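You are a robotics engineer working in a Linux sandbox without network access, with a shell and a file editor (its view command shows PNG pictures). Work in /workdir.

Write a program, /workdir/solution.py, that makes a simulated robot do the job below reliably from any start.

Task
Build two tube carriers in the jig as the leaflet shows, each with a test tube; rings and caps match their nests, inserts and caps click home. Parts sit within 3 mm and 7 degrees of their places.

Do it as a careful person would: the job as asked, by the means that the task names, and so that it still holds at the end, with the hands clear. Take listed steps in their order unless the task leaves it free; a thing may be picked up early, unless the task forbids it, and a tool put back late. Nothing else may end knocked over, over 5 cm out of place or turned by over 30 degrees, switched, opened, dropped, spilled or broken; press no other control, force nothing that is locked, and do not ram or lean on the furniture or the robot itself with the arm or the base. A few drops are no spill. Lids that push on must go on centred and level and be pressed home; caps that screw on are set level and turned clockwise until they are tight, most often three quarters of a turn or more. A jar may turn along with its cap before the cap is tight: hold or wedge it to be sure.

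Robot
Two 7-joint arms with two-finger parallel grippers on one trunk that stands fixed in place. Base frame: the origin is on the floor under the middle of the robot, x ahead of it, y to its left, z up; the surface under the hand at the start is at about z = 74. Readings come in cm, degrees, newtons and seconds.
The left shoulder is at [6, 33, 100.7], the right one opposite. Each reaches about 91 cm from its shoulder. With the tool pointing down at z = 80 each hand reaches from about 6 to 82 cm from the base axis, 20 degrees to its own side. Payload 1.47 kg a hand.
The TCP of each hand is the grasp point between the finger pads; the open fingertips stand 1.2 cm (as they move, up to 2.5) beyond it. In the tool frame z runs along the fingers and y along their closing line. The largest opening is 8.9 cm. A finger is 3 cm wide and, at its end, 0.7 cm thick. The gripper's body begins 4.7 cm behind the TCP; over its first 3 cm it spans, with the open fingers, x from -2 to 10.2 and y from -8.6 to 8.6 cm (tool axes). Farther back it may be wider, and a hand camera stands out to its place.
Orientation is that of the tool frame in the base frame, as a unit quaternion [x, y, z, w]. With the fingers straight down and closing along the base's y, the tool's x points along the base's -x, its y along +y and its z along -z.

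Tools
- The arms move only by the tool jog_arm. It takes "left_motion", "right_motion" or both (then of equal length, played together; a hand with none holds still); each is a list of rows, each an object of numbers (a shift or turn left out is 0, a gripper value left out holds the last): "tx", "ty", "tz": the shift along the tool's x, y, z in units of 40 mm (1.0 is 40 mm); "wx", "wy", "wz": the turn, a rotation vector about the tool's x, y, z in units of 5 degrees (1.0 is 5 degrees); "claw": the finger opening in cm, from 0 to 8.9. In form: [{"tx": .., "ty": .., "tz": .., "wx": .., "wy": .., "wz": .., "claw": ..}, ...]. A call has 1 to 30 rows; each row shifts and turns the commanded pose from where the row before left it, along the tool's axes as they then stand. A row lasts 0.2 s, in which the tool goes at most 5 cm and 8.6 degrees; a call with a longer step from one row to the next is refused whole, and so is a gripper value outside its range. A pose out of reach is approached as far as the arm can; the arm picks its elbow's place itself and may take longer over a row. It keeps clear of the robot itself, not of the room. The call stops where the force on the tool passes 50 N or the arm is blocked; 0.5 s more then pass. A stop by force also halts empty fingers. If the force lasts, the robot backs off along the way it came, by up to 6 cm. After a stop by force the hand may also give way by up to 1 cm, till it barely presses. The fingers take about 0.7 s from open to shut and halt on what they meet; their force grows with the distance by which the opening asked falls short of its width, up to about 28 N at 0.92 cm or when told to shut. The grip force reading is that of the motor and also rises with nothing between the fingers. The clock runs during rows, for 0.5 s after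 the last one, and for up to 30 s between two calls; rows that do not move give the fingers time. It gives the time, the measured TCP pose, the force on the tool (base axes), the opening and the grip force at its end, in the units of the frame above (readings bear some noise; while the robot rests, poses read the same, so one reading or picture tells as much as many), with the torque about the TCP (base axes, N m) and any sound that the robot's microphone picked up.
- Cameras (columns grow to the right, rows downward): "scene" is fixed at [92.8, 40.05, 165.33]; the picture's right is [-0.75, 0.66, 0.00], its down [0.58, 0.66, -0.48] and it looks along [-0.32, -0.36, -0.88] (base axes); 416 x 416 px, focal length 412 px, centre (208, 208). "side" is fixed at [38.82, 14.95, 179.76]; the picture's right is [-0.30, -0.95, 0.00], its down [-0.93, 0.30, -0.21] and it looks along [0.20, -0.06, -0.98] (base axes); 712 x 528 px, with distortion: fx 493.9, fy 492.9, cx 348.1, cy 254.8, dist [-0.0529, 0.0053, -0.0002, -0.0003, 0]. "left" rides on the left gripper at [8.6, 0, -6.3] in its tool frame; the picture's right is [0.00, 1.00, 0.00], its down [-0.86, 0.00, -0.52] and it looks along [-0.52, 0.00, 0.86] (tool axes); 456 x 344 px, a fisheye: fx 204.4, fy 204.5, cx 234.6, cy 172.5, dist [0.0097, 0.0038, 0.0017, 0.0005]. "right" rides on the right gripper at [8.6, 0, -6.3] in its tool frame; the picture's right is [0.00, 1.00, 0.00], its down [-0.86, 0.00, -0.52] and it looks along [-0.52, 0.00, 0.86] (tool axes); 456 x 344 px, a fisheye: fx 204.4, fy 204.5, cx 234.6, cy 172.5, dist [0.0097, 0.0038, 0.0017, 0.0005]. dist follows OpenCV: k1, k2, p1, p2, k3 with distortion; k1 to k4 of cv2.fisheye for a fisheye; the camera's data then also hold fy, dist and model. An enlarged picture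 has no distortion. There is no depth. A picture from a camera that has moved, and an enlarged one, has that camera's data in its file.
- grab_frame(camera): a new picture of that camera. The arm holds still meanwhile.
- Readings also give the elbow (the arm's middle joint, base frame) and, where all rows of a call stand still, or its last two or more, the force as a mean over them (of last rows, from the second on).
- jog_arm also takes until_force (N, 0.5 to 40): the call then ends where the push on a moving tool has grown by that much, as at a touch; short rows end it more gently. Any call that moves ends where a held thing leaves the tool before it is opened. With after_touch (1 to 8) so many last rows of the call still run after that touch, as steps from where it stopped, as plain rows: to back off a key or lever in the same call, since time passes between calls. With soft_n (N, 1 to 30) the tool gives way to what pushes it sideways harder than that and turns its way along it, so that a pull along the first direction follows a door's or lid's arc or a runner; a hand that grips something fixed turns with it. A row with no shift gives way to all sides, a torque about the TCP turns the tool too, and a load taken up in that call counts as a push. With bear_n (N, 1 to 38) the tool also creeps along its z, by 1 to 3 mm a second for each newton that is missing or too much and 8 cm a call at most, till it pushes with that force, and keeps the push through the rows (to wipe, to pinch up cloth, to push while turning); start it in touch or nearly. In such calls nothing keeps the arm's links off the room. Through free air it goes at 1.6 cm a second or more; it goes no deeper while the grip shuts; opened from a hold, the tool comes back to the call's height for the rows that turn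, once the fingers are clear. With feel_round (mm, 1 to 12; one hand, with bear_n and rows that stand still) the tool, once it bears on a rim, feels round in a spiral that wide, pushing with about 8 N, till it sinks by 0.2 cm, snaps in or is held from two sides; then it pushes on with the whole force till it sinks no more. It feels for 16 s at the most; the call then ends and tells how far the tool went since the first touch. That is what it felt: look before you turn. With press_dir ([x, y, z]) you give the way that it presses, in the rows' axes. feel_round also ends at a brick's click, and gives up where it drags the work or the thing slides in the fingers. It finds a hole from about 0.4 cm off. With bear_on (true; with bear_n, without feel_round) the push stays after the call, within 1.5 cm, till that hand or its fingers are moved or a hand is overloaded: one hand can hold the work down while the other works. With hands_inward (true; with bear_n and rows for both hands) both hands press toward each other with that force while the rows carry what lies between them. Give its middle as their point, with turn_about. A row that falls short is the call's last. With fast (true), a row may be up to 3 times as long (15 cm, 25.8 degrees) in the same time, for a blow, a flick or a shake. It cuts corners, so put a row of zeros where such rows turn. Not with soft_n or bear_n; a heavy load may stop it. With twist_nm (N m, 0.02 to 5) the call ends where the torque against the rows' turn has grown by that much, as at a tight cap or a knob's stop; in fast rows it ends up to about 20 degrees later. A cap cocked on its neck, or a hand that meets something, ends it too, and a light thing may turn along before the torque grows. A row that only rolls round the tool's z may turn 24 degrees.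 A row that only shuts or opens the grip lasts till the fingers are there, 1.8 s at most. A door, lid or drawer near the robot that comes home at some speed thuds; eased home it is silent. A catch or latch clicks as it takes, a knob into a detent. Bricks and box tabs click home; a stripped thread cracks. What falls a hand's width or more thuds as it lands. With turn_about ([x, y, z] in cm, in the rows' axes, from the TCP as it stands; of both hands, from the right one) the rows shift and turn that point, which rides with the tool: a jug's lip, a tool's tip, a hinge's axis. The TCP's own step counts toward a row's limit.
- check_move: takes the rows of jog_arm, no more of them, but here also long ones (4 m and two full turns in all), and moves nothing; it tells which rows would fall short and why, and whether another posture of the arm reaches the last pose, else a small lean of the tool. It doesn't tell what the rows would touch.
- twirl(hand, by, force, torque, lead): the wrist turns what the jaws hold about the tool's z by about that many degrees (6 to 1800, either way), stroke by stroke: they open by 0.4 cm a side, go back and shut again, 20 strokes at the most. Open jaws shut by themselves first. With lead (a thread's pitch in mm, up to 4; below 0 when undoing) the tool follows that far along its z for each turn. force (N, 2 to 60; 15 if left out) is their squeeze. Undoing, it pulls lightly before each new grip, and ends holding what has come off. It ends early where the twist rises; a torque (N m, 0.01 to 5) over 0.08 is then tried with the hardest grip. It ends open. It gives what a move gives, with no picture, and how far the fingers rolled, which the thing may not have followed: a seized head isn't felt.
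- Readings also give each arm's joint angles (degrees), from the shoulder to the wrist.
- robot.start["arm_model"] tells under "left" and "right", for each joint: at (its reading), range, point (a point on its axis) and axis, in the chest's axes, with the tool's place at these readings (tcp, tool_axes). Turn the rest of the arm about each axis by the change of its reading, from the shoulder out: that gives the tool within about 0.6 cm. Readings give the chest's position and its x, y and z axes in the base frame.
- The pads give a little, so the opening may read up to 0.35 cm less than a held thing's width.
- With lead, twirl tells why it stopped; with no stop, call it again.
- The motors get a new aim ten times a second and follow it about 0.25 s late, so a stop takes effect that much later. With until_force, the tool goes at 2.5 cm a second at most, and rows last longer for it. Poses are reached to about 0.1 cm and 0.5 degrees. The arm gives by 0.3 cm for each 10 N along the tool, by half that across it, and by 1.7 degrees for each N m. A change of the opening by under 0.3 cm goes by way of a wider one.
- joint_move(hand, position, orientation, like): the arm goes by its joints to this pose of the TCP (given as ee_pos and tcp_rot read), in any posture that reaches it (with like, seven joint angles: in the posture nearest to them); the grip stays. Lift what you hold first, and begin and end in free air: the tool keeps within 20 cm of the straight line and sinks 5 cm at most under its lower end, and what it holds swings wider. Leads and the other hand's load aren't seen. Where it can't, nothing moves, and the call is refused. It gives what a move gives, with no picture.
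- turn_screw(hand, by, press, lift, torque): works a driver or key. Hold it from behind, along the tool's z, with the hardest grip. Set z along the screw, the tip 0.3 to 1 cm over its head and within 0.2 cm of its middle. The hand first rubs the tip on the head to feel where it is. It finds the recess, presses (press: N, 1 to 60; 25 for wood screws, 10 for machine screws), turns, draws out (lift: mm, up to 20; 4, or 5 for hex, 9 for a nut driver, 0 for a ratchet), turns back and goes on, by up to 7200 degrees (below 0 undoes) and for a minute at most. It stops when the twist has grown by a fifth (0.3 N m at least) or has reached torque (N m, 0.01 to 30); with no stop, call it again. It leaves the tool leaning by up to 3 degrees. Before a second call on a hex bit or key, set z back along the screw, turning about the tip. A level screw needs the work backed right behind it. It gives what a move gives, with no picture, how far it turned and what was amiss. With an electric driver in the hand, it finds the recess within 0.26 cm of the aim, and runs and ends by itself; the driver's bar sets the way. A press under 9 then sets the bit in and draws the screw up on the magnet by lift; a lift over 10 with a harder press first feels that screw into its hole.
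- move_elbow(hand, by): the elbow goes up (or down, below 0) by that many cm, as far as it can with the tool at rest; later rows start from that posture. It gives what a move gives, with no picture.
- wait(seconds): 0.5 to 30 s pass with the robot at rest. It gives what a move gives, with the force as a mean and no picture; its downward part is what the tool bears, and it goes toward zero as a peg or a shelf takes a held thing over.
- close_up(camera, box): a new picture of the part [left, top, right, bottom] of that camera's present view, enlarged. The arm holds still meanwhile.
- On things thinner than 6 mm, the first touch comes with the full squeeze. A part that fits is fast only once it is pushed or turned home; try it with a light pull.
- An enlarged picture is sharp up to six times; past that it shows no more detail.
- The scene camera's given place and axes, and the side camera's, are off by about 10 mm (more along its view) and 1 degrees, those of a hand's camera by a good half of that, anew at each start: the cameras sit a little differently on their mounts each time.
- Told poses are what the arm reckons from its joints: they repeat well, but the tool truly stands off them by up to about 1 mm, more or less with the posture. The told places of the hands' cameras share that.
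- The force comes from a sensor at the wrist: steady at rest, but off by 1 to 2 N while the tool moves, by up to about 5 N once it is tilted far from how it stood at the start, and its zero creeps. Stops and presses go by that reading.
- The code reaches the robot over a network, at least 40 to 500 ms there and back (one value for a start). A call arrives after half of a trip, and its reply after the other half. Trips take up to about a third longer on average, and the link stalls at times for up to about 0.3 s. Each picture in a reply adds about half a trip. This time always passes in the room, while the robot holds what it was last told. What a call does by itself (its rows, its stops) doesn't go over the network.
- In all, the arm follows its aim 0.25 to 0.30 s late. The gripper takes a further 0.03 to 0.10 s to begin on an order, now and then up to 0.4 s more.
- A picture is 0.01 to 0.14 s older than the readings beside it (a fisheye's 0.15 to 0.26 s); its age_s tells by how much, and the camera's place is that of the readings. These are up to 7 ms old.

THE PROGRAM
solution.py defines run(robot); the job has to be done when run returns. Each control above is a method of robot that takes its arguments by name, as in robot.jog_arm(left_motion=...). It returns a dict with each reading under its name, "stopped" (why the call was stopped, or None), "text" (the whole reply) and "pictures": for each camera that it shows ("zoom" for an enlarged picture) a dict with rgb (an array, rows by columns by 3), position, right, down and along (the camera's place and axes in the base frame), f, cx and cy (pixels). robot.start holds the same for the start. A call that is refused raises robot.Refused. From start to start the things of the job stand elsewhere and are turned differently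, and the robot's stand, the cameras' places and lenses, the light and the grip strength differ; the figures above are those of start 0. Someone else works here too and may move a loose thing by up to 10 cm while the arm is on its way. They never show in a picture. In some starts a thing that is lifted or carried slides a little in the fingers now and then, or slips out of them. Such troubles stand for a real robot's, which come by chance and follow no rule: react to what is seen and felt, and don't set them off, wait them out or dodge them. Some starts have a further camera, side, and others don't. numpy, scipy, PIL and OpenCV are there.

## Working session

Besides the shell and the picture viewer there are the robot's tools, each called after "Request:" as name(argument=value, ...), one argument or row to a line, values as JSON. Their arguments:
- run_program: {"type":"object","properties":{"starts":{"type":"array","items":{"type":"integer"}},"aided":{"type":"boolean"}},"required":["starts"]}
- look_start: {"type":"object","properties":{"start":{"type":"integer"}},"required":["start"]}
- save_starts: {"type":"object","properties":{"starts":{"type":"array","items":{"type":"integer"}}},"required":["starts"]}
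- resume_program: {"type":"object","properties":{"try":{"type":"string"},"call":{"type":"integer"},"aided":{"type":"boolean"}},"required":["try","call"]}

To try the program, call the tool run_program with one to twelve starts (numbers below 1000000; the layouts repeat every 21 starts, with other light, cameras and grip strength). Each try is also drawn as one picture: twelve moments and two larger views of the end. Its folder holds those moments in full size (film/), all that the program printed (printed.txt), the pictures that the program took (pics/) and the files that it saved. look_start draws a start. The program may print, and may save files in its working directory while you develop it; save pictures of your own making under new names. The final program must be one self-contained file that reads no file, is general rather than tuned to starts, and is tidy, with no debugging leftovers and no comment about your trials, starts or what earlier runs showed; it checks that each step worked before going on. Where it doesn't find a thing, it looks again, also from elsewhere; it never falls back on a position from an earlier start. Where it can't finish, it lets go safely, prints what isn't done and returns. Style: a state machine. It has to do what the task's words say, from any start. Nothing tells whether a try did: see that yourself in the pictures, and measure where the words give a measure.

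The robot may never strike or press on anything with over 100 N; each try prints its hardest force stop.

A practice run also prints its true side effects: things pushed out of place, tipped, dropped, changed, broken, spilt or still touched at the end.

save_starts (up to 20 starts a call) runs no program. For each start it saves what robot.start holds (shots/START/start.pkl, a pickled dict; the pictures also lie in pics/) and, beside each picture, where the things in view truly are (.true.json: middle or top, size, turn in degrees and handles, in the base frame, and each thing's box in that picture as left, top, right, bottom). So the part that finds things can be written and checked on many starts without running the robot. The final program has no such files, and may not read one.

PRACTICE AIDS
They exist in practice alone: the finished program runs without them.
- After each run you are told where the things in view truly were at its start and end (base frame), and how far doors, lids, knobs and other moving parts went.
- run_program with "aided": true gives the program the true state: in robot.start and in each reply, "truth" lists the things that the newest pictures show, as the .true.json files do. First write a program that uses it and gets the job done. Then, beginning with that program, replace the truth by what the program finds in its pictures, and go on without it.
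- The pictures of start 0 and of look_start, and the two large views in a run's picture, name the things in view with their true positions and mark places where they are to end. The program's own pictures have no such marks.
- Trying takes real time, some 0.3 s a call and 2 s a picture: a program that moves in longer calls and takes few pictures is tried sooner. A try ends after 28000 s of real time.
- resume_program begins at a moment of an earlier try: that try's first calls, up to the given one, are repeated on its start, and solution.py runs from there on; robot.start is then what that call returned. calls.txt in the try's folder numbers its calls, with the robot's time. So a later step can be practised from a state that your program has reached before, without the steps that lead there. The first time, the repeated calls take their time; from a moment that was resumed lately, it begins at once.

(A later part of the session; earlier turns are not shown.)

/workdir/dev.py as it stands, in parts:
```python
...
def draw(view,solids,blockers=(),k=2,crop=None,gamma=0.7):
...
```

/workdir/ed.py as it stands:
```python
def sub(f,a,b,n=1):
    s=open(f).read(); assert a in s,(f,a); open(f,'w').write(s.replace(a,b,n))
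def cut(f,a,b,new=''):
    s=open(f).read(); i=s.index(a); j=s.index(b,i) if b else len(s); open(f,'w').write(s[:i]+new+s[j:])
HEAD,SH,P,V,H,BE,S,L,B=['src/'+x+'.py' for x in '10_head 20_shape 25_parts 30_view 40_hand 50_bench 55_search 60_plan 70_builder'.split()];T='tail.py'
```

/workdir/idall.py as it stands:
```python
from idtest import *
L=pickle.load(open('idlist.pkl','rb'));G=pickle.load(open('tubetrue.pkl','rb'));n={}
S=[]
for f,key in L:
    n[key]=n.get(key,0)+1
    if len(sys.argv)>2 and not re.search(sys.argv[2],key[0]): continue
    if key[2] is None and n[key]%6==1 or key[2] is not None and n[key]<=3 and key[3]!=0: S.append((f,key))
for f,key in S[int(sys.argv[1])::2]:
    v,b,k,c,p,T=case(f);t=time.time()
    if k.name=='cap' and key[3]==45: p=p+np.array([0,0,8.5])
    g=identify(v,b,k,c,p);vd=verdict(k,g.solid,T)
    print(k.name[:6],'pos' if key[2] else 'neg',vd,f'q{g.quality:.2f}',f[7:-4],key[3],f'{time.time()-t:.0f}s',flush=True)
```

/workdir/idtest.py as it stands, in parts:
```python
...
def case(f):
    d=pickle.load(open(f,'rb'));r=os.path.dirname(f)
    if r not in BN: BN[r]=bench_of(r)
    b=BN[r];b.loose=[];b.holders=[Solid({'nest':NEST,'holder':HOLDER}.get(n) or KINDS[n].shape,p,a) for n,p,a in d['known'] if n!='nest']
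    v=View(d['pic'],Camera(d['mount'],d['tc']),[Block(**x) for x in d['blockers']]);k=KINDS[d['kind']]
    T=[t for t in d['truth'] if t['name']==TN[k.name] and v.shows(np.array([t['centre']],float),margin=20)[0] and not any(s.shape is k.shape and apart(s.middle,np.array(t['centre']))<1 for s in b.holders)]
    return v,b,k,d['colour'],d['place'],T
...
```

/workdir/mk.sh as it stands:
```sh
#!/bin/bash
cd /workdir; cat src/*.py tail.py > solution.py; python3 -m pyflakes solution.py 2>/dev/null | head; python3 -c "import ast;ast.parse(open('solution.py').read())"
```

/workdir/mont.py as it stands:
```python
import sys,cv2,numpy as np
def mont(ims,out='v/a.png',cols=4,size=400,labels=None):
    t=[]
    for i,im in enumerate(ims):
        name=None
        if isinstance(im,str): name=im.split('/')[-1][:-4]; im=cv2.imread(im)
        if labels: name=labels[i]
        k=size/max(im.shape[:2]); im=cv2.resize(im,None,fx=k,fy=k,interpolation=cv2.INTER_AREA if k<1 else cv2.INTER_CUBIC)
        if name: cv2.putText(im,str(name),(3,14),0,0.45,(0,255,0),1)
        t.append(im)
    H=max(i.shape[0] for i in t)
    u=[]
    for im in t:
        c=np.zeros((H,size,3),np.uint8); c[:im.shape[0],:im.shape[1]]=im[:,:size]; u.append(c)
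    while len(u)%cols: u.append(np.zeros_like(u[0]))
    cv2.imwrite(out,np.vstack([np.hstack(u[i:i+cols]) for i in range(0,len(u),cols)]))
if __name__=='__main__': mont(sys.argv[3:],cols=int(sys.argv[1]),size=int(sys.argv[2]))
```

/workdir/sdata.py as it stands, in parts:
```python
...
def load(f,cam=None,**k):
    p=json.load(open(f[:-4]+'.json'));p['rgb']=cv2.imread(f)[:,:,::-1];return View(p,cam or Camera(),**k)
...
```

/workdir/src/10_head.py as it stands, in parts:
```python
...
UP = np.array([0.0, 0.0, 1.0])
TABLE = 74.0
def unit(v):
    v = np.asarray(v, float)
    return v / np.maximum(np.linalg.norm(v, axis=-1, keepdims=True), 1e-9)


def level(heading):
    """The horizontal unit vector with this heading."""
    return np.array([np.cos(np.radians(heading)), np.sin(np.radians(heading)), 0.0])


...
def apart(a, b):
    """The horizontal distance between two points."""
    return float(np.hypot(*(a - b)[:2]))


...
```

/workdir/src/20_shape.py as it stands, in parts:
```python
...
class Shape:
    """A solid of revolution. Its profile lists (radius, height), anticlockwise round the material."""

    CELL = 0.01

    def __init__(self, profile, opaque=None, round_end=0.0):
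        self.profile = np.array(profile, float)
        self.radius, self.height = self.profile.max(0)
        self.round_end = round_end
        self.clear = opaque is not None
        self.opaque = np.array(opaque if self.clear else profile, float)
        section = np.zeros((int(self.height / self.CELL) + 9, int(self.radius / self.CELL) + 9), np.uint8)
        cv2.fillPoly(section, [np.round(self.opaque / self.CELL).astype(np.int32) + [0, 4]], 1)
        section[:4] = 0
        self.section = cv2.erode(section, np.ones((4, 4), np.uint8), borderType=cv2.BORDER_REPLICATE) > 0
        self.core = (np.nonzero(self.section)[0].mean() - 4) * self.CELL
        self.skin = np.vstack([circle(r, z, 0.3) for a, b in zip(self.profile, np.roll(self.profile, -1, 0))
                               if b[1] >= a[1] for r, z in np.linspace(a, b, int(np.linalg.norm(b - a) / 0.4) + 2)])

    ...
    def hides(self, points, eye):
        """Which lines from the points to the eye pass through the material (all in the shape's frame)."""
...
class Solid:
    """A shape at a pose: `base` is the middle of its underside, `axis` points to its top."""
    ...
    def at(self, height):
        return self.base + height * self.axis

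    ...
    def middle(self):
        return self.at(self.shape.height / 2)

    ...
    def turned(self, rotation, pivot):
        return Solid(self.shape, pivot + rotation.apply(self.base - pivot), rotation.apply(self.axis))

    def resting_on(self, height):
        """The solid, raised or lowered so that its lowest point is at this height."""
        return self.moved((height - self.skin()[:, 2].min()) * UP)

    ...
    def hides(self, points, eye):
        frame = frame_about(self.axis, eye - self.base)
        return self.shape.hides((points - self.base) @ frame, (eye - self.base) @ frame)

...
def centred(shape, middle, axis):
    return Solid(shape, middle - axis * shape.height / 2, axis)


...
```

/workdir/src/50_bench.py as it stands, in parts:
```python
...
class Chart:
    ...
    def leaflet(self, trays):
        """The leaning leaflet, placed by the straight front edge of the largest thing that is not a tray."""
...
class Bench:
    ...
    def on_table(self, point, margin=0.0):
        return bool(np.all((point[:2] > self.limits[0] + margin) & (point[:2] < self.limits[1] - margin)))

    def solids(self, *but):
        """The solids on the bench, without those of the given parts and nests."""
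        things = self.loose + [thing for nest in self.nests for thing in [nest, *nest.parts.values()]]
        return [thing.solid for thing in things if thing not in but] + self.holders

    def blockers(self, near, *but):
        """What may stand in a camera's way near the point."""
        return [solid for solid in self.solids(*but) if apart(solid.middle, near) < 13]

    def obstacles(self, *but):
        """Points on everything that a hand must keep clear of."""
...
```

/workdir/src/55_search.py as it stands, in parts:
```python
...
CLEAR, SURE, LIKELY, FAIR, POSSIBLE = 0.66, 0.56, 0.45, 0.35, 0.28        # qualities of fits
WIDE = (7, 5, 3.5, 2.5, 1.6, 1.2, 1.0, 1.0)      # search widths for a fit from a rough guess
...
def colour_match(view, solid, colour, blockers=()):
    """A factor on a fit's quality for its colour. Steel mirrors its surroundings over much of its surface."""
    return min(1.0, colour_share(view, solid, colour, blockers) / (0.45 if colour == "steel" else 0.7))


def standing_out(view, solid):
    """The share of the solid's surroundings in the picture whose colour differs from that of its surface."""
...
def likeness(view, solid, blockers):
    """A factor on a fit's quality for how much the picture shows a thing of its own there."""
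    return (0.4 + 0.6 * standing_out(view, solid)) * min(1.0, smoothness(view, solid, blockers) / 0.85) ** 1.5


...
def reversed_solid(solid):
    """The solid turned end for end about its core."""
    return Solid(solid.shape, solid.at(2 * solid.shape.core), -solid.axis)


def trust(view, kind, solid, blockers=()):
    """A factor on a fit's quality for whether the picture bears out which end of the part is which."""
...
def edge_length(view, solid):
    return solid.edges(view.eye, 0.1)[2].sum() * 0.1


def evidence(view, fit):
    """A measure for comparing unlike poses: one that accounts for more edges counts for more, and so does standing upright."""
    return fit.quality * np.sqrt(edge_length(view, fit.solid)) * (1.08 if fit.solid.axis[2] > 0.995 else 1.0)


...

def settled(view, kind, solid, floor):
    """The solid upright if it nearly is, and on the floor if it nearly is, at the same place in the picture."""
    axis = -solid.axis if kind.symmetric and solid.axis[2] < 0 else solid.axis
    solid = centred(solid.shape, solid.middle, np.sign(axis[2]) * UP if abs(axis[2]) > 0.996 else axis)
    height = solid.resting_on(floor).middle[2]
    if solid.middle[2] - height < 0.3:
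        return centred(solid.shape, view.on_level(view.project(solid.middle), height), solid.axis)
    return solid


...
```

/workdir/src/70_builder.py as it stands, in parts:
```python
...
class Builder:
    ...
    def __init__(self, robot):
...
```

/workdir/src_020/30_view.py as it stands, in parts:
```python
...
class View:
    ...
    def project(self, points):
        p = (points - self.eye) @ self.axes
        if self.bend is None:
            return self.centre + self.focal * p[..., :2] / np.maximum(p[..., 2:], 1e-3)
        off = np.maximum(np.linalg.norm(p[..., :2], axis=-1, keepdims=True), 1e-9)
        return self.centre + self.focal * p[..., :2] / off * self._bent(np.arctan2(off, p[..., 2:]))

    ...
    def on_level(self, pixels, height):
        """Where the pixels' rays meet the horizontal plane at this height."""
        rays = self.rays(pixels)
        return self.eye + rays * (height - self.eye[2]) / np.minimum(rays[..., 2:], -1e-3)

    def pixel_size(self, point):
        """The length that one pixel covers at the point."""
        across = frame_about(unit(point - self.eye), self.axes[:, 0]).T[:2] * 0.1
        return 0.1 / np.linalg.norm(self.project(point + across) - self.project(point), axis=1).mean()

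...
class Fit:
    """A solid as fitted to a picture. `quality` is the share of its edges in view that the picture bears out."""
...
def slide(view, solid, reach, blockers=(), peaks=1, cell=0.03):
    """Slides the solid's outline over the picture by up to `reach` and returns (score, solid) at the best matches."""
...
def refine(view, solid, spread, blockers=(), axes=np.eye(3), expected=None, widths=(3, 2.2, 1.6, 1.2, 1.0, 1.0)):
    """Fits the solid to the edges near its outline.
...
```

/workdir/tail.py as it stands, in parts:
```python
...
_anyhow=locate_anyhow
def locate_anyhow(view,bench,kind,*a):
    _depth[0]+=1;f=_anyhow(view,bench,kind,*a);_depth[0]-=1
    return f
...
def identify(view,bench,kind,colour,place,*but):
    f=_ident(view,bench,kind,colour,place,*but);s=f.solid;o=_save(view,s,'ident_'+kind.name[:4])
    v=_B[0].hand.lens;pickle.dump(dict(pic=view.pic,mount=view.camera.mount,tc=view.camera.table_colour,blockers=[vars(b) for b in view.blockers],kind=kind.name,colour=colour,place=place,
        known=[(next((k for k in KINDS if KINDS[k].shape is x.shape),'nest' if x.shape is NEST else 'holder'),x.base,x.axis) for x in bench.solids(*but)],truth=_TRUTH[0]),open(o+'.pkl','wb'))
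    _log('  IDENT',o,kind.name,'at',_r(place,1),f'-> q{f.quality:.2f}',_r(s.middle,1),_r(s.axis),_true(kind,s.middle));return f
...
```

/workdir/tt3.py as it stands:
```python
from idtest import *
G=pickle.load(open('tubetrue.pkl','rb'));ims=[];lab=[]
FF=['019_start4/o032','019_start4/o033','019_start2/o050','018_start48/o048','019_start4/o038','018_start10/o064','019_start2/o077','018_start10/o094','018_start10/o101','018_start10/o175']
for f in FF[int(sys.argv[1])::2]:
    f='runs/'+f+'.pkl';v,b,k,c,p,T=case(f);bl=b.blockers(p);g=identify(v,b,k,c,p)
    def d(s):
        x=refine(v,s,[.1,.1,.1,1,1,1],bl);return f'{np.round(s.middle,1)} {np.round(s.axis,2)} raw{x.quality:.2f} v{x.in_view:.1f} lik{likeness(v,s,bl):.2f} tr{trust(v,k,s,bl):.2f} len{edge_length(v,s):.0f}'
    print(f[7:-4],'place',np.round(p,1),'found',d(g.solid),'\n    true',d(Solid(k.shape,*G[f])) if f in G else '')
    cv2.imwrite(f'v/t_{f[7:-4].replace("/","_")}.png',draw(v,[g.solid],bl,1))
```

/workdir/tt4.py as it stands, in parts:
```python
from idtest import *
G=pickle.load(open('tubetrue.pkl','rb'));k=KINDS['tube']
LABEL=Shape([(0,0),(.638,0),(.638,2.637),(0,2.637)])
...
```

```bash
cd /workdir; ./mk.sh; (python3 tt3.py 0 > o0.txt 2>&1 &  python3 tt3.py 1 > o1.txt 2>&1; wait); cat o0.txt o1.txt; python3 mont.py 5 380 v/t_0*.png
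```

```text
9_start4/o032 place [61.7  1.  75. ] found [61.1  2.8 76.3] [-0.02  1.    0.  ] raw0.43 v1.0 lik0.81 tr1.25 len23 
    true [60.6 -2.9 76.2] [-0.93 -0.38  0.  ] raw0.69 v0.9 lik0.95 tr1.25 len23
9_start2/o050 place [46.1 -5.9 74.6] found [46.7 -5.4 75.3] [-0.7  -0.69 -0.17] raw0.45 v1.0 lik0.99 tr1.25 len22 
    true [47.4 -4.7 74.6] [-0.73 -0.69  0.  ] raw0.65 v1.0 lik1.00 tr1.25 len23
9_start4/o038 place [44.1 -4.2 74.6] found [44.8 -3.7 75.3] [-0.68 -0.71 -0.19] raw0.55 v1.0 lik0.94 tr1.25 len23 
    true [45.3 -2.9 74.7] [-0.66 -0.75 -0.  ] raw0.72 v0.9 lik1.00 tr1.25 len23
9_start2/o077 place [59.5 -0.  76.7] found [62.8  1.7 77.9] [-0.39  0.76  0.52] raw0.42 v1.0 lik0.93 tr1.25 len24 
    true [57.6 -1.  79.4] [0.22 0.2  0.95] raw0.74 v0.8 lik1.00 tr1.00 len23
8_start10/o101 place [82.9  1.4 77.8] found [83.8  1.2 81.8] [-0. -0. -1.] raw0.39 v1.0 lik1.00 tr0.50 len22 
    true 
9_start4/o033 place [59.  -3.5 76.3] found [61.  -1.  78.3] [ 0.36 -0.93  0.01] raw0.56 v0.5 lik0.90 tr0.90 len23 
    true [60.6 -2.8 76.2] [-0.93 -0.37  0.  ] raw0.71 v1.0 lik0.98 tr1.25 len23
8_start48/o048 place [ 64.4 -34.6  78.1] found [ 62.5 -38.2  76. ] [ 0.2   0.97 -0.16] raw0.52 v0.9 lik0.97 tr1.25 len24 
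    true [ 62.1 -37.8  75.2] [0.39 0.9  0.2 ] raw0.74 v1.0 lik1.00 tr1.25 len23
8_start10/o064 place [ 62.8 -12.   76.7] found [ 63.8 -11.3  80.3] [-0. -0. -1.] raw0.34 v0.5 lik1.00 tr1.25 len23 
    true [ 65.3 -14.7  76.2] [0.17 0.98 0.04] raw0.59 v0.9 lik0.95 tr1.25 len23
8_start10/o094 place [83.1 -2.4 77.8] found [85.9 -0.4 83.7] [-0.24 -0.11  0.96] raw0.54 v1.0 lik1.00 tr1.00 len21 
    true 
8_start10/o175 place [ 59.1 -15.7  77.8] found [ 60.7 -13.9  79.3] [ 0.26 -0.59  0.76] raw0.40 v1.0 lik1.00 tr1.25 len22 
    true [ WARN:0@0.008] global loadsave.cpp:275 findDecoder imread_('v/t_0*.png'): can't open/read file: check file path/integrity
Traceback (most recent call last):
  File "/workdir/mont.py", line 17, in <module>
    if __name__=='__main__': mont(sys.argv[3:],cols=int(sys.argv[1]),size=int(sys.argv[2]))
                             ~~~~^^^^^^^^^^^^^^^^^^^^^^^^^^^^^^^^^^^^^^^^^^^^^^^^^^^^^^^^^^
  File "/workdir/mont.py", line 8, in mont
    k=size/max(im.shape[:2]); im=cv2.resize(im,None,fx=k,fy=k,interpolation=cv2.INTER_AREA if k<1 else cv2.INTER_CUBIC)
               ^^^^^^^^
AttributeError: 'NoneType' object has no attribute 'shape'
```

View /workdir/v/a.png

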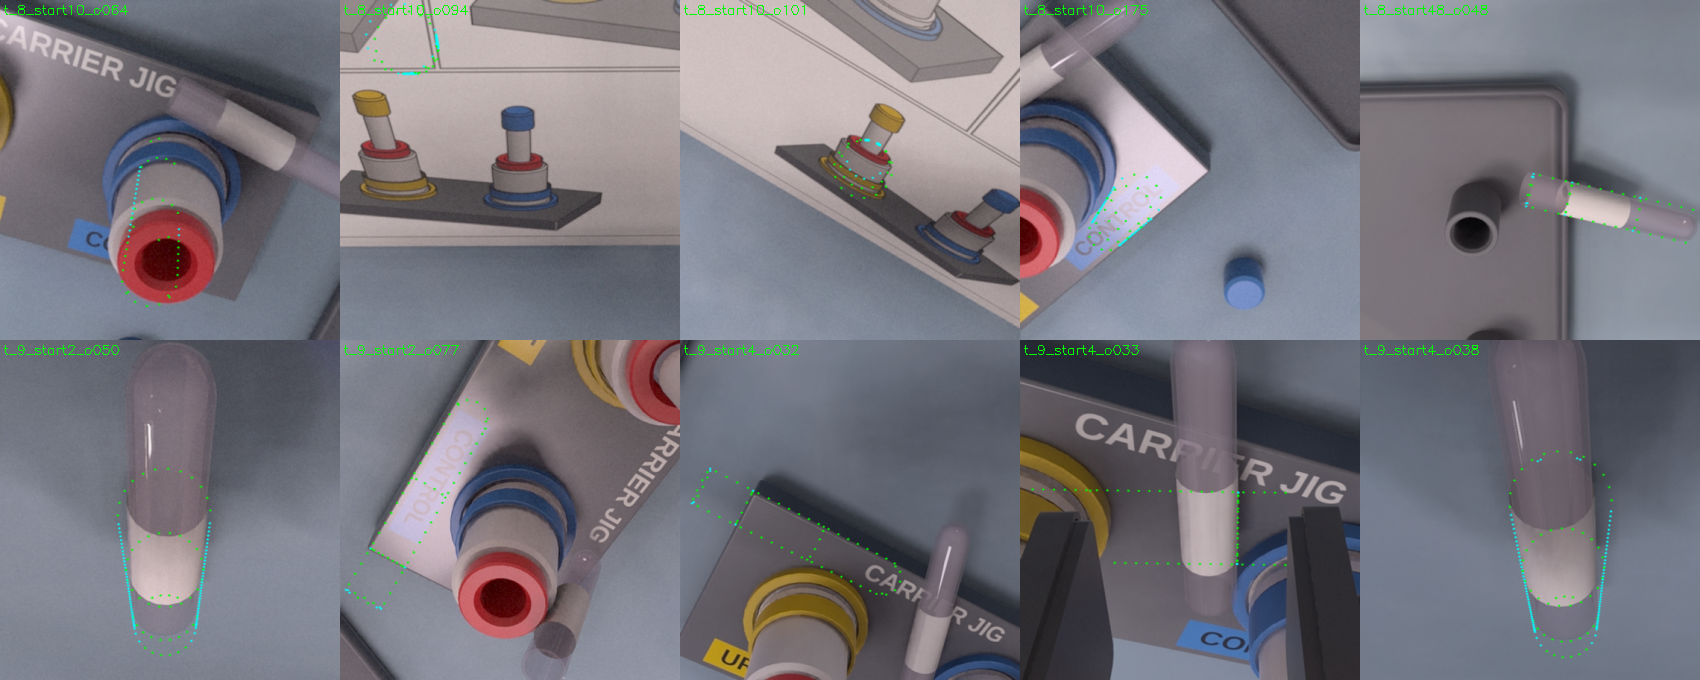

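```bash
cd /workdir; cat > e.py <<'EOF'
from ed import *
cut(S,'def locate_anyhow','def settled','''def rough_matches(view, bench, kind, place):
    """Poses near the place whose outline matches the picture, best first. A clear part is matched by its label."""
    shape = kind.shape.label or kind.shape
    floor, leans = bench.floor(place), np.arange(0, 91 if kind.symmetric or kind.shape.label else 181, 18)
    heights = np.arange(max(floor - 0.6 * (floor > TABLE + 1), place[2] - 3.5), place[2] + 2.5, 1.4)
    axes = [np.cos(lean) * UP + np.sin(lean) * level(heading) for lean in np.radians(leans)
            for heading in np.linspace(0, 360, int(19 * np.sin(lean)) + 1, endpoint=False)]
    matches = []
    for axis, height in itertools.product(axes, heights):
        solid = centred(shape, place, axis).resting_on(height)
        solid = centred(shape, view.on_level(view.project(place), solid.middle[2]), axis)
        weight = np.sqrt(edge_length(view, solid))
        for score, guess in slide(view, solid, 4.0, peaks=2, cell=0.08):
            turn = np.cross(unit(solid.middle - view.eye), unit(guess.middle - view.eye))
            guess = guess.turned(Rotation.from_rotvec(turn), guess.middle)
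            whole = Solid(kind.shape, guess.at(shape.core - kind.shape.core), guess.axis)
            matches += [(score * weight, one) for one in [whole] + [reversed_solid(whole)] * bool(kind.shape.label)]
    return sorted(matches, key=lambda match: -match[0])


def lookalikes(view, solid):
    """Poses that look much like this one from the view's eye: reversed, mirrored in depth, level or upright."""
    core = solid.at(solid.shape.core)
    ray = unit(core - view.eye)
    axes = [solid.axis, 2 * (solid.axis @ ray) * ray - solid.axis, unit(solid.axis - ray * solid.axis[2] / ray[2])]
    return [Solid(solid.shape, core + depth * ray - solid.shape.core * axis, axis)
            for axis in [*axes, *-np.array(axes), UP] for depth in (0, -0.8, 0.8)]


def locate_anyhow(view, bench, kind, colour, place, *but):
    """The best fit of a part that rests in any way within 4 cm of the place, on the bench or on other things."""
    known, props = bench.blockers(place, *but), cKDTree(bench.obstacles(*but))

    def may_be_there(solid, slack):
        skin = solid.skin()
        height = (skin[:, 2] - bench.floor(skin)).min()
        rests = height > -slack - 0.3 and (height < slack or props.query(skin, distance_upper_bound=slack)[0].min() < slack)
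        doubled = any(other.shape is solid.shape and apart(other.middle, solid.middle) < 1.2 for other in known)
        return rests and not doubled and bench.in_reach(solid.middle)

    def fitted(solid):
        for widths in (WIDE, WIDE[2:]):
            fit = refine(view, solid, [0.5, 0.5, 0.8, 12, 12, 12], known, widths=widths)
            solid = fit.solid
        fit.quality *= min(colour_match(view, solid, colour, known), fit.in_view / 0.5) * may_be_there(solid, 0.6)
        fit.quality *= likeness(view, solid, known) * trust(view, kind, solid, known)
        return fit

    def promise(match):
        score, solid = match
        return score * colour_match(view, solid, colour) * (standing_out(view, solid) if solid.shape.clear else 1.0)

    matches = (match for match in rough_matches(view, bench, kind, place) if may_be_there(match[1], 1.1))
    matches = sorted(itertools.islice(matches, 150), key=promise, reverse=True)[:24]
    nothing = Fit(Solid(kind.shape, place), 0.0, 0.0, np.eye(3))
    best = max([nothing] + [fitted(solid) for _, solid in matches], key=lambda fit: evidence(view, fit))
    if best.quality < POSSIBLE / 2:
        return best
    rivals = [fitted(guess) for other in lookalikes(view, best.solid) for _, guess in slide(view, other, 1.0, cell=0.05)]
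    best = max([best] + rivals, key=lambda fit: evidence(view, fit))
    best.solid = settled(view, kind, best.solid, bench.floor(best.solid.middle))
    return best


''')
sub(SH,'''    def __init__(self, profile, opaque=None, round_end=0.0):
        self.profile = np.array(profile, float)
        self.radius, self.height = self.profile.max(0)
        self.round_end = round_end
        self.clear = opaque is not None
        self.opaque = np.array(opaque if self.clear else profile, float)
''','''    def __init__(self, profile, opaque=None, round_end=0.0):
        self.profile = np.array(profile, float)
        self.radius, self.height = self.profile.max(0)
        self.round_end = round_end
        self.clear = opaque is not None
        self.opaque = np.array(opaque if self.clear else profile, float)
        length = np.ptp(self.opaque[:, 1])
        self.label = Shape([(0, 0), (self.radius, 0), (self.radius, length), (0, length)]) if self.clear else None
''')
sub(SH,'''anticlockwise round the material."""
''','''anticlockwise round the material.

    A clear one has a second profile for its `opaque` label.
    """
''')
sub(BE,'''    def solids(self, *but):''','''    def in_reach(self, point):
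        """Whether the point is over the table and not under or on the leaflet."""
        return self.on_table(point) and not (self.leaflet and self.leaflet.hides((point - UP)[None], point + 40 * UP)[0])

    def solids(self, *but):''')
EOF
python3 e.py; ./mk.sh; sed -i 's#v/t_{f#v/tt_{f#' tt3.py; (python3 tt3.py 0 > o0.txt 2>&1 &  python3 tt3.py 1 > o1.txt 2>&1; wait); cat o0.txt o1.txt; python3 mont.py 5 340 v/tt_*.png
```

```text
9_start4/o032 place [61.7  1.  75. ] found [60.7 -2.8 76.4] [-0.93 -0.37  0.02] raw0.68 v0.9 lik0.94 tr1.25 len23 
    true [60.6 -2.9 76.2] [-0.93 -0.38  0.  ] raw0.69 v0.9 lik0.95 tr1.25 len23
9_start2/o050 place [46.1 -5.9 74.6] found [48.8 -3.4 75.3] [ 0.71  0.68 -0.18] raw0.36 v0.8 lik1.00 tr1.12 len23 
    true [47.4 -4.7 74.6] [-0.73 -0.69  0.  ] raw0.65 v1.0 lik1.00 tr1.25 len23
9_start4/o038 place [44.1 -4.2 74.6] found [45.3 -3.  74.6] [-0.65 -0.76 -0.  ] raw0.74 v0.9 lik1.00 tr1.25 len23 
    true [45.3 -2.9 74.7] [-0.66 -0.75 -0.  ] raw0.72 v0.9 lik1.00 tr1.25 len23
9_start2/o077 place [59.5 -0.  76.7] found [57.5 -1.  79.3] [0.22 0.2  0.95] raw0.73 v0.8 lik1.00 tr1.00 len23 
    true [57.6 -1.  79.4] [0.22 0.2  0.95] raw0.74 v0.8 lik1.00 tr1.00 len23
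8_start10/o101 place [82.9  1.4 77.8] found [83.9  1.4 83.3] [-0.1   0.13 -0.99] raw0.44 v1.0 lik0.53 tr1.25 len22 
    true 
9_start4/o033 place [59.  -3.5 76.3] found [60.7 -2.8 76.3] [-0.93 -0.37  0.  ] raw0.71 v1.0 lik0.98 tr1.25 len23 
    true [60.6 -2.8 76.2] [-0.93 -0.37  0.  ] raw0.71 v1.0 lik0.98 tr1.25 len23
8_start48/o048 place [ 64.4 -34.6  78.1] found [ 62.2 -37.8  75.2] [0.38 0.9  0.2 ] raw0.74 v1.0 lik1.00 tr1.25 len23 
    true [ 62.1 -37.8  75.2] [0.39 0.9  0.2 ] raw0.74 v1.0 lik1.00 tr1.25 len23
8_start10/o064 place [ 62.8 -12.   76.7] found [ 65.4 -14.6  76.5] [0.18 0.98 0.06] raw0.58 v0.9 lik0.93 tr1.25 len23 
    true [ 65.3 -14.7  76.2] [0.17 0.98 0.04] raw0.59 v0.9 lik0.95 tr1.25 len23
8_start10/o094 place [83.1 -2.4 77.8] found [83.9  1.3 83.2] [-0.21 -0.28 -0.94] raw0.37 v0.6 lik0.82 tr0.90 len23 
    true 
8_start10/o175 place [ 59.1 -15.7  77.8] found [ 60.7 -14.9  79.5] [-0.32  0.02 -0.95] raw0.34 v1.0 lik1.00 tr1.25 len23 
    true 
```

View /workdir/v/a.png

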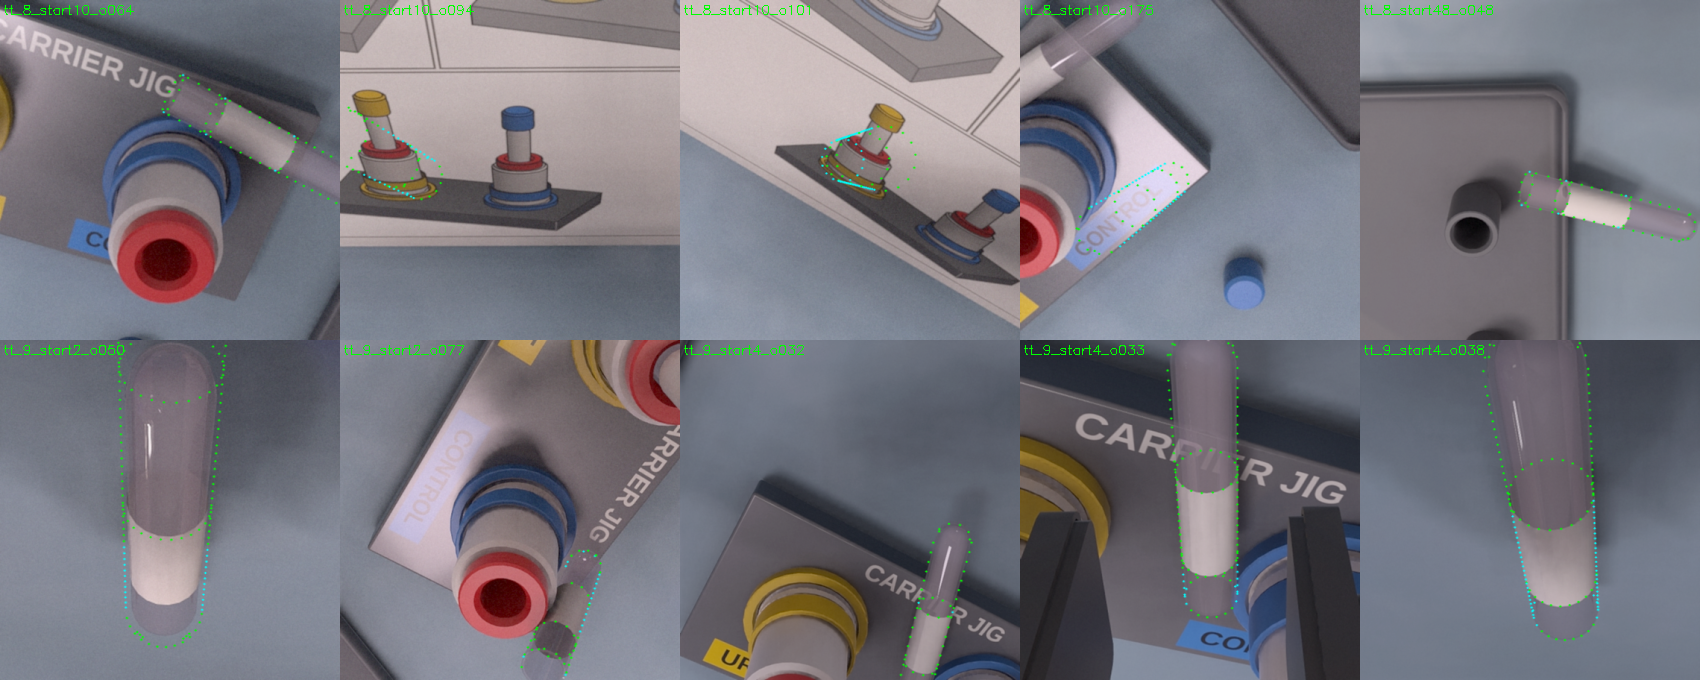

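```bash
cd /workdir; cat > tt5.py <<'EOF'
from idtest import *
G=pickle.load(open('tubetrue.pkl','rb'));f='runs/019_start2/o050.pkl';v,b,k,c,p,T=case(f);tr=Solid(k.shape,*G[f]);core=tr.at(4.66)
M=rough_matches(v,b,k,p)
def near(g): return np.linalg.norm(v.project(g.at(4.66))-v.project(core))*v.pixel_size(core),g.axis@tr.axis
for i,(s,g) in enumerate(M[:300]):
    d,a=near(g)
    if i<12 or d<.5 and a>.9: print(i,f'{s:.2f} d{d:.2f} a{a:.2f} z{g.at(4.66)[2]:.1f} col{colour_match(v,g,c):.2f} out{standing_out(v,g):.2f}',np.round(g.axis,2))
print(b.floor(p),p,v.pixel_size(core),v.size,np.linalg.norm(v.eye-core),standing_out(v,tr))
L=centred(k.shape.label,core,tr.axis);print(slide(v,L,.5,cell=.08)[0][0],edge_length(v,L))
EOF
python3 tt5.py
```

```text
0 1.34 d1.46 a0.98 z75.0 col1.00 out1.00 [-0.66 -0.72  0.2 ]
1 1.34 d1.45 a-0.98 z75.0 col1.00 out1.00 [ 0.66  0.72 -0.2 ]
2 1.30 d1.76 a-0.17 z75.5 col1.00 out1.00 [0.06 0.18 0.98]
3 1.30 d1.75 a0.17 z75.5 col1.00 out1.00 [-0.06 -0.18 -0.98]
4 1.26 d1.67 a0.88 z75.3 col1.00 out1.00 [-0.62 -0.62  0.48]
5 1.26 d1.66 a-0.88 z75.3 col1.00 out1.00 [ 0.62  0.62 -0.48]
6 1.26 d0.20 a-0.80 z75.3 col1.00 out0.90 [0.56 0.57 0.6 ]
7 1.26 d0.20 a0.80 z75.3 col1.00 out0.92 [-0.56 -0.57 -0.6 ]
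8 1.26 d1.68 a0.13 z75.3 col1.00 out1.00 [-0.09 -0.08  0.99]
9 1.26 d1.67 a-0.13 z75.3 col1.00 out1.00 [ 0.09  0.08 -0.99]
10 1.21 d0.02 a-0.99 z74.6 col1.00 out0.97 [0.81 0.59 0.02]
11 1.21 d0.02 a0.99 z74.6 col1.00 out0.96 [-0.81 -0.59 -0.02]
12 1.21 d0.02 a0.99 z74.6 col1.00 out0.96 [-0.81 -0.59 -0.02]
20 1.11 d0.23 a0.96 z75.0 col1.00 out0.89 [-0.65 -0.71  0.27]
58 1.00 d0.19 a0.98 z74.6 col1.00 out1.00 [-0.59 -0.81 -0.02]
61 1.00 d0.19 a0.98 z74.6 col1.00 out1.00 [-0.59 -0.81 -0.02]
148 0.83 d0.27 a0.93 z75.0 col1.00 out0.90 [-0.84 -0.47  0.27]
167 0.80 d0.29 a0.98 z76.0 col1.00 out1.00 [-0.6  -0.8  -0.03]
168 0.80 d0.29 a0.98 z76.0 col1.00 out1.00 [-0.6  -0.8  -0.03]
242 0.72 d0.46 a0.91 z74.6 col0.91 out0.97 [-0.94 -0.34 -0.02]
245 0.72 d0.46 a0.91 z74.6 col0.91 out0.97 [-0.94 -0.34 -0.02]
74.0 [46.08860649 -5.90807037 74.63334826] 0.012757758226060914 [456 456] 16.09414524358836 0.9935205183585313
0.5189571380615234 9.920000000000002
```

```bash
cd /workdir; cat > e.py <<'EOF'
from ed import *
sub(S,'''            guess = guess.turned(Rotation.from_rotvec(turn), guess.middle)
            whole = Solid(kind.shape, guess.at(shape.core - kind.shape.core), guess.axis)
            matches += [(score * weight, one) for one in [whole] + [reversed_solid(whole)] * bool(kind.shape.label)]
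    return sorted(matches, key=lambda match: -match[0])
''','''            matches.append((score * weight, guess.turned(Rotation.from_rotvec(turn), guess.middle)))
    return sorted(matches, key=lambda match: -match[0])


def wholes(kind, solid):
    """The poses of the whole part that go with a match: either way round if only its label was matched."""
    whole = Solid(kind.shape, solid.at(solid.shape.core - kind.shape.core), solid.axis)
    return [whole, reversed_solid(whole)] if kind.shape.label else [whole]
''')
sub(S,'''"""Poses near the place whose outline matches the picture, best first.''','''"""(score, solid) for poses near the place that match the picture, best first.''')
sub(S,'''    known, props = bench.blockers(place, *but), cKDTree(bench.obstacles(*but))
''','''    known, props, spread = bench.blockers(place, *but), cKDTree(bench.obstacles(*but)), [0.5, 0.5, 0.8, 12, 12, 12]
''')
sub(S,'refine(view, solid, [0.5, 0.5, 0.8, 12, 12, 12], known','refine(view, solid, spread, known')
cut(S,'    def promise(match):','    if best.quality < POSSIBLE / 2','''    matches = (match for match in rough_matches(view, bench, kind, place) if any(may_be_there(one, 1.1) for one in wholes(kind, match[1])))
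    matches = sorted(itertools.islice(matches, 150), key=lambda match: -match[0] * colour_match(view, match[1], colour))
    fits = [fitted(one) for _, solid in matches[:24] for one in wholes(kind, refine(view, solid, spread, known, widths=WIDE).solid)]
    best = max(fits, key=lambda fit: evidence(view, fit), default=Fit(Solid(kind.shape, place), 0.0, 0.0, np.eye(3)))
''')
EOF
python3 e.py; ./mk.sh;  (python3 tt3.py 0 > o0.txt 2>&1 &  python3 tt3.py 1 > o1.txt 2>&1; wait); cat o0.txt o1.txt | cut -c1-130
```

```text
9_start4/o032 place [61.7  1.  75. ] found [60.7 -2.8 76.4] [-0.93 -0.37  0.02] raw0.68 v0.9 lik0.94 tr1.25 len23 
    true [60.6 -2.9 76.2] [-0.93 -0.38  0.  ] raw0.69 v0.9 lik0.95 tr1.25 len23
9_start2/o050 place [46.1 -5.9 74.6] found [47.4 -4.7 74.6] [-0.72 -0.69  0.  ] raw0.65 v1.0 lik1.00 tr1.25 len23 
    true [47.4 -4.7 74.6] [-0.73 -0.69  0.  ] raw0.65 v1.0 lik1.00 tr1.25 len23
9_start4/o038 place [44.1 -4.2 74.6] found [45.3 -3.  74.6] [-0.65 -0.76 -0.  ] raw0.74 v0.9 lik1.00 tr1.25 len23 
    true [45.3 -2.9 74.7] [-0.66 -0.75 -0.  ] raw0.72 v0.9 lik1.00 tr1.25 len23
9_start2/o077 place [59.5 -0.  76.7] found [57.5 -1.  79.3] [0.22 0.2  0.95] raw0.73 v0.8 lik1.00 tr1.00 len23 
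    true [57.6 -1.  79.4] [0.22 0.2  0.95] raw0.74 v0.8 lik1.00 tr1.00 len23
8_start10/o101 place [82.9  1.4 77.8] found [84.2  1.3 81.9] [0. 0. 1.] raw0.27 v1.0 lik1.00 tr1.00 len6 
    true 
9_start4/o033 place [59.  -3.5 76.3] found [60.7 -2.8 76.3] [-0.93 -0.37  0.  ] raw0.71 v1.0 lik0.98 tr1.25 len23 
    true [60.6 -2.8 76.2] [-0.93 -0.37  0.  ] raw0.71 v1.0 lik0.98 tr1.25 len23
8_start48/o048 place [ 64.4 -34.6  78.1] found [ 62.2 -37.8  75.2] [0.38 0.9  0.2 ] raw0.74 v1.0 lik1.00 tr1.25 len23 
    true [ 62.1 -37.8  75.2] [0.39 0.9  0.2 ] raw0.74 v1.0 lik1.00 tr1.25 len23
8_start10/o064 place [ 62.8 -12.   76.7] found [ 65.4 -14.6  76.5] [0.18 0.98 0.06] raw0.58 v0.9 lik0.93 tr1.25 len23 
    true [ 65.3 -14.7  76.2] [0.17 0.98 0.04] raw0.59 v0.9 lik0.95 tr1.25 len23
8_start10/o094 place [83.1 -2.4 77.8] found [83.6  1.  81.1] [ 0.19  0.26 -0.95] raw0.43 v1.0 lik1.00 tr1.25 len22 
    true 
8_start10/o175 place [ 59.1 -15.7  77.8] found [ 62.8 -15.7  77. ] [ 1.   -0.01  0.03] raw0.41 v1.0 lik0.93 tr0.99 len23 
    true 
```

```bash
cd /workdir; (timeout 570 python3 idall.py 0 > o0.txt 2>&1 &  timeout 570 python3 idall.py 1 > o1.txt 2>&1; wait); cat o0.txt o1.txt | sort | awk '{k=$1" "$2" "$3; a[k]=a[k]" "substr($4,2)} END{for(k in a) print k, a[k]}' | sort; cat o0.txt o1.txt | grep -v TRUE | grep pos
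```

```text
ballas neg none  0.23 0.24 0.31
ballas pos TRUE  0.68
body neg none  0.00
body pos TRUE  0.68 0.88
cap pos TRUE  0.75 0.83 0.98 1.02
cap pos near  0.07
foot pos TRUE  0.74
insert pos TRUE  0.73 0.75 0.78 0.88
marker pos TRUE  0.75 0.80
tube neg near  0.38
tube neg none  0.05 0.08 0.10 0.13 0.14 0.16 0.17 0.17 0.21 0.32 0.33 0.38 0.38 0.44 0.47 0.54
tube pos TRUE  0.69 0.70 0.70
cap pos near  q0.07 8_start15/o057 90 11s
```

```bash
cd /workdir; cat > tt6.py <<'EOF'
from idtest import *
f='runs/'+sys.argv[1]+'.pkl';v,b,k,c,p,T=case(f);print(p,T and [(t['centre'],t['tilt']) for t in T])
g=identify(v,b,k,c,p);print(g.quality,g.solid.middle,g.solid.axis);cv2.imwrite('v/a.png',draw(v,[g.solid],b.blockers(p),1))
EOF
python3 tt6.py 018_start15/o057
```

```text
[45.24822563 -3.09497706 76.47296429] [([45.3, -3.1, 76.4], 90)]
0.06855888992792782 [44.65557835 -4.39925318 77.30008119] [-0.79391964 -0.48637811 -0.36486703]
```

View /workdir/v/a.png

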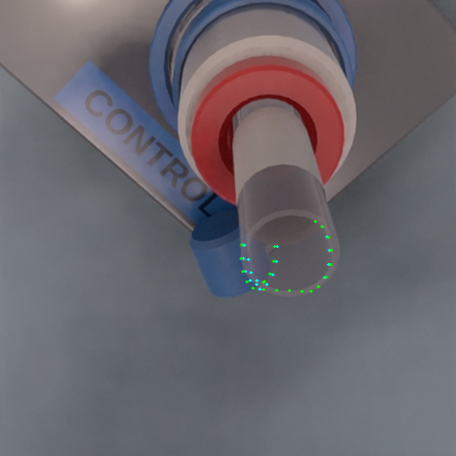

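```bash
cd /workdir; cat > tt7.py <<'EOF'
from idtest import *
f='runs/'+sys.argv[1]+'.pkl';v,b,k,c,p,T=case(f);bl=b.blockers(p);t=np.array(T[0]['centre'],float);print(c,b.floor(t),b.in_reach(t))
R=[]
for h in range(0,360,20):
    s=centred(k.shape,t,level(h))
    for _,g in slide(v,s,.5,bl):
        x=refine(v,g,[.2,.2,.2,5,5,10],bl,widths=WIDE);s=x.solid;sk=s.skin()
        R.append((x.quality,f'{np.round(s.middle,1)} {np.round(s.axis,2)} v{x.in_view:.2f} col{colour_match(v,s,c,bl):.2f} lik{likeness(v,s,bl):.2f} tr{trust(v,k,s,bl):.2f} h{(sk[:,2]-b.floor(sk)).min():.2f}'))
for q,s in sorted(R)[::-1][:4]: print(f'{q:.2f}',s)
EOF
python3 tt7.py 018_start15/o057
```

```text
blue 75.7 True
0.87 [45.3 -3.2 76.4] [ 0.93 -0.37 -0.01] v0.72 col1.00 lik0.95 tr0.60 h-0.12
0.87 [45.3 -3.1 76.4] [ 0.93 -0.38 -0.01] v0.72 col1.00 lik0.95 tr0.60 h-0.15
0.87 [45.3 -3.1 76.4] [ 0.93 -0.37 -0.01] v0.72 col1.00 lik0.95 tr0.60 h-0.14
0.59 [45.2 -3.1 76.4] [-0.92  0.39 -0.07] v0.70 col1.00 lik0.96 tr1.00 h-0.15
```

```bash
cd /workdir; cat > tt8.py <<'EOF'
from idtest import *
f='runs/'+sys.argv[1]+'.pkl';v,b,k,c,p,T=case(f);t=np.array(T[0]['centre'],float);ax=np.array(eval(sys.argv[2]))
M=rough_matches(v,b,k,p);print(len(M))
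for i,(s,g) in enumerate(M):
    d=np.linalg.norm(v.project(g.middle)-v.project(t))*v.pixel_size(t)
    if i<3 or d<.4 and abs(g.axis@ax)>.9: print(i,f'{s:.2f} d{d:.2f} z{g.middle[2]:.1f} col{colour_match(v,g,c):.2f}',np.round(g.axis,2))
print(sum(colour_match(v,g,c)>.5 for s,g in M[:150]),sum(colour_match(v,g,c)>.5 for s,g in M))
EOF
python3 tt8.py 018_start15/o057 '[.93,-.37,0]'
```

```text
768
0 1.97 d3.05 z77.5 col0.00 [ 0.8  -0.36 -0.49]
1 1.89 d1.82 z76.1 col0.00 [ 0.52 -0.34 -0.78]
2 1.87 d3.12 z77.5 col0.00 [ 0.63 -0.62 -0.47]
244 1.31 d0.03 z75.9 col1.00 [ 0.95 -0.31  0.  ]
526 1.08 d0.03 z77.3 col1.00 [ 0.95 -0.31  0.  ]
1 14
```

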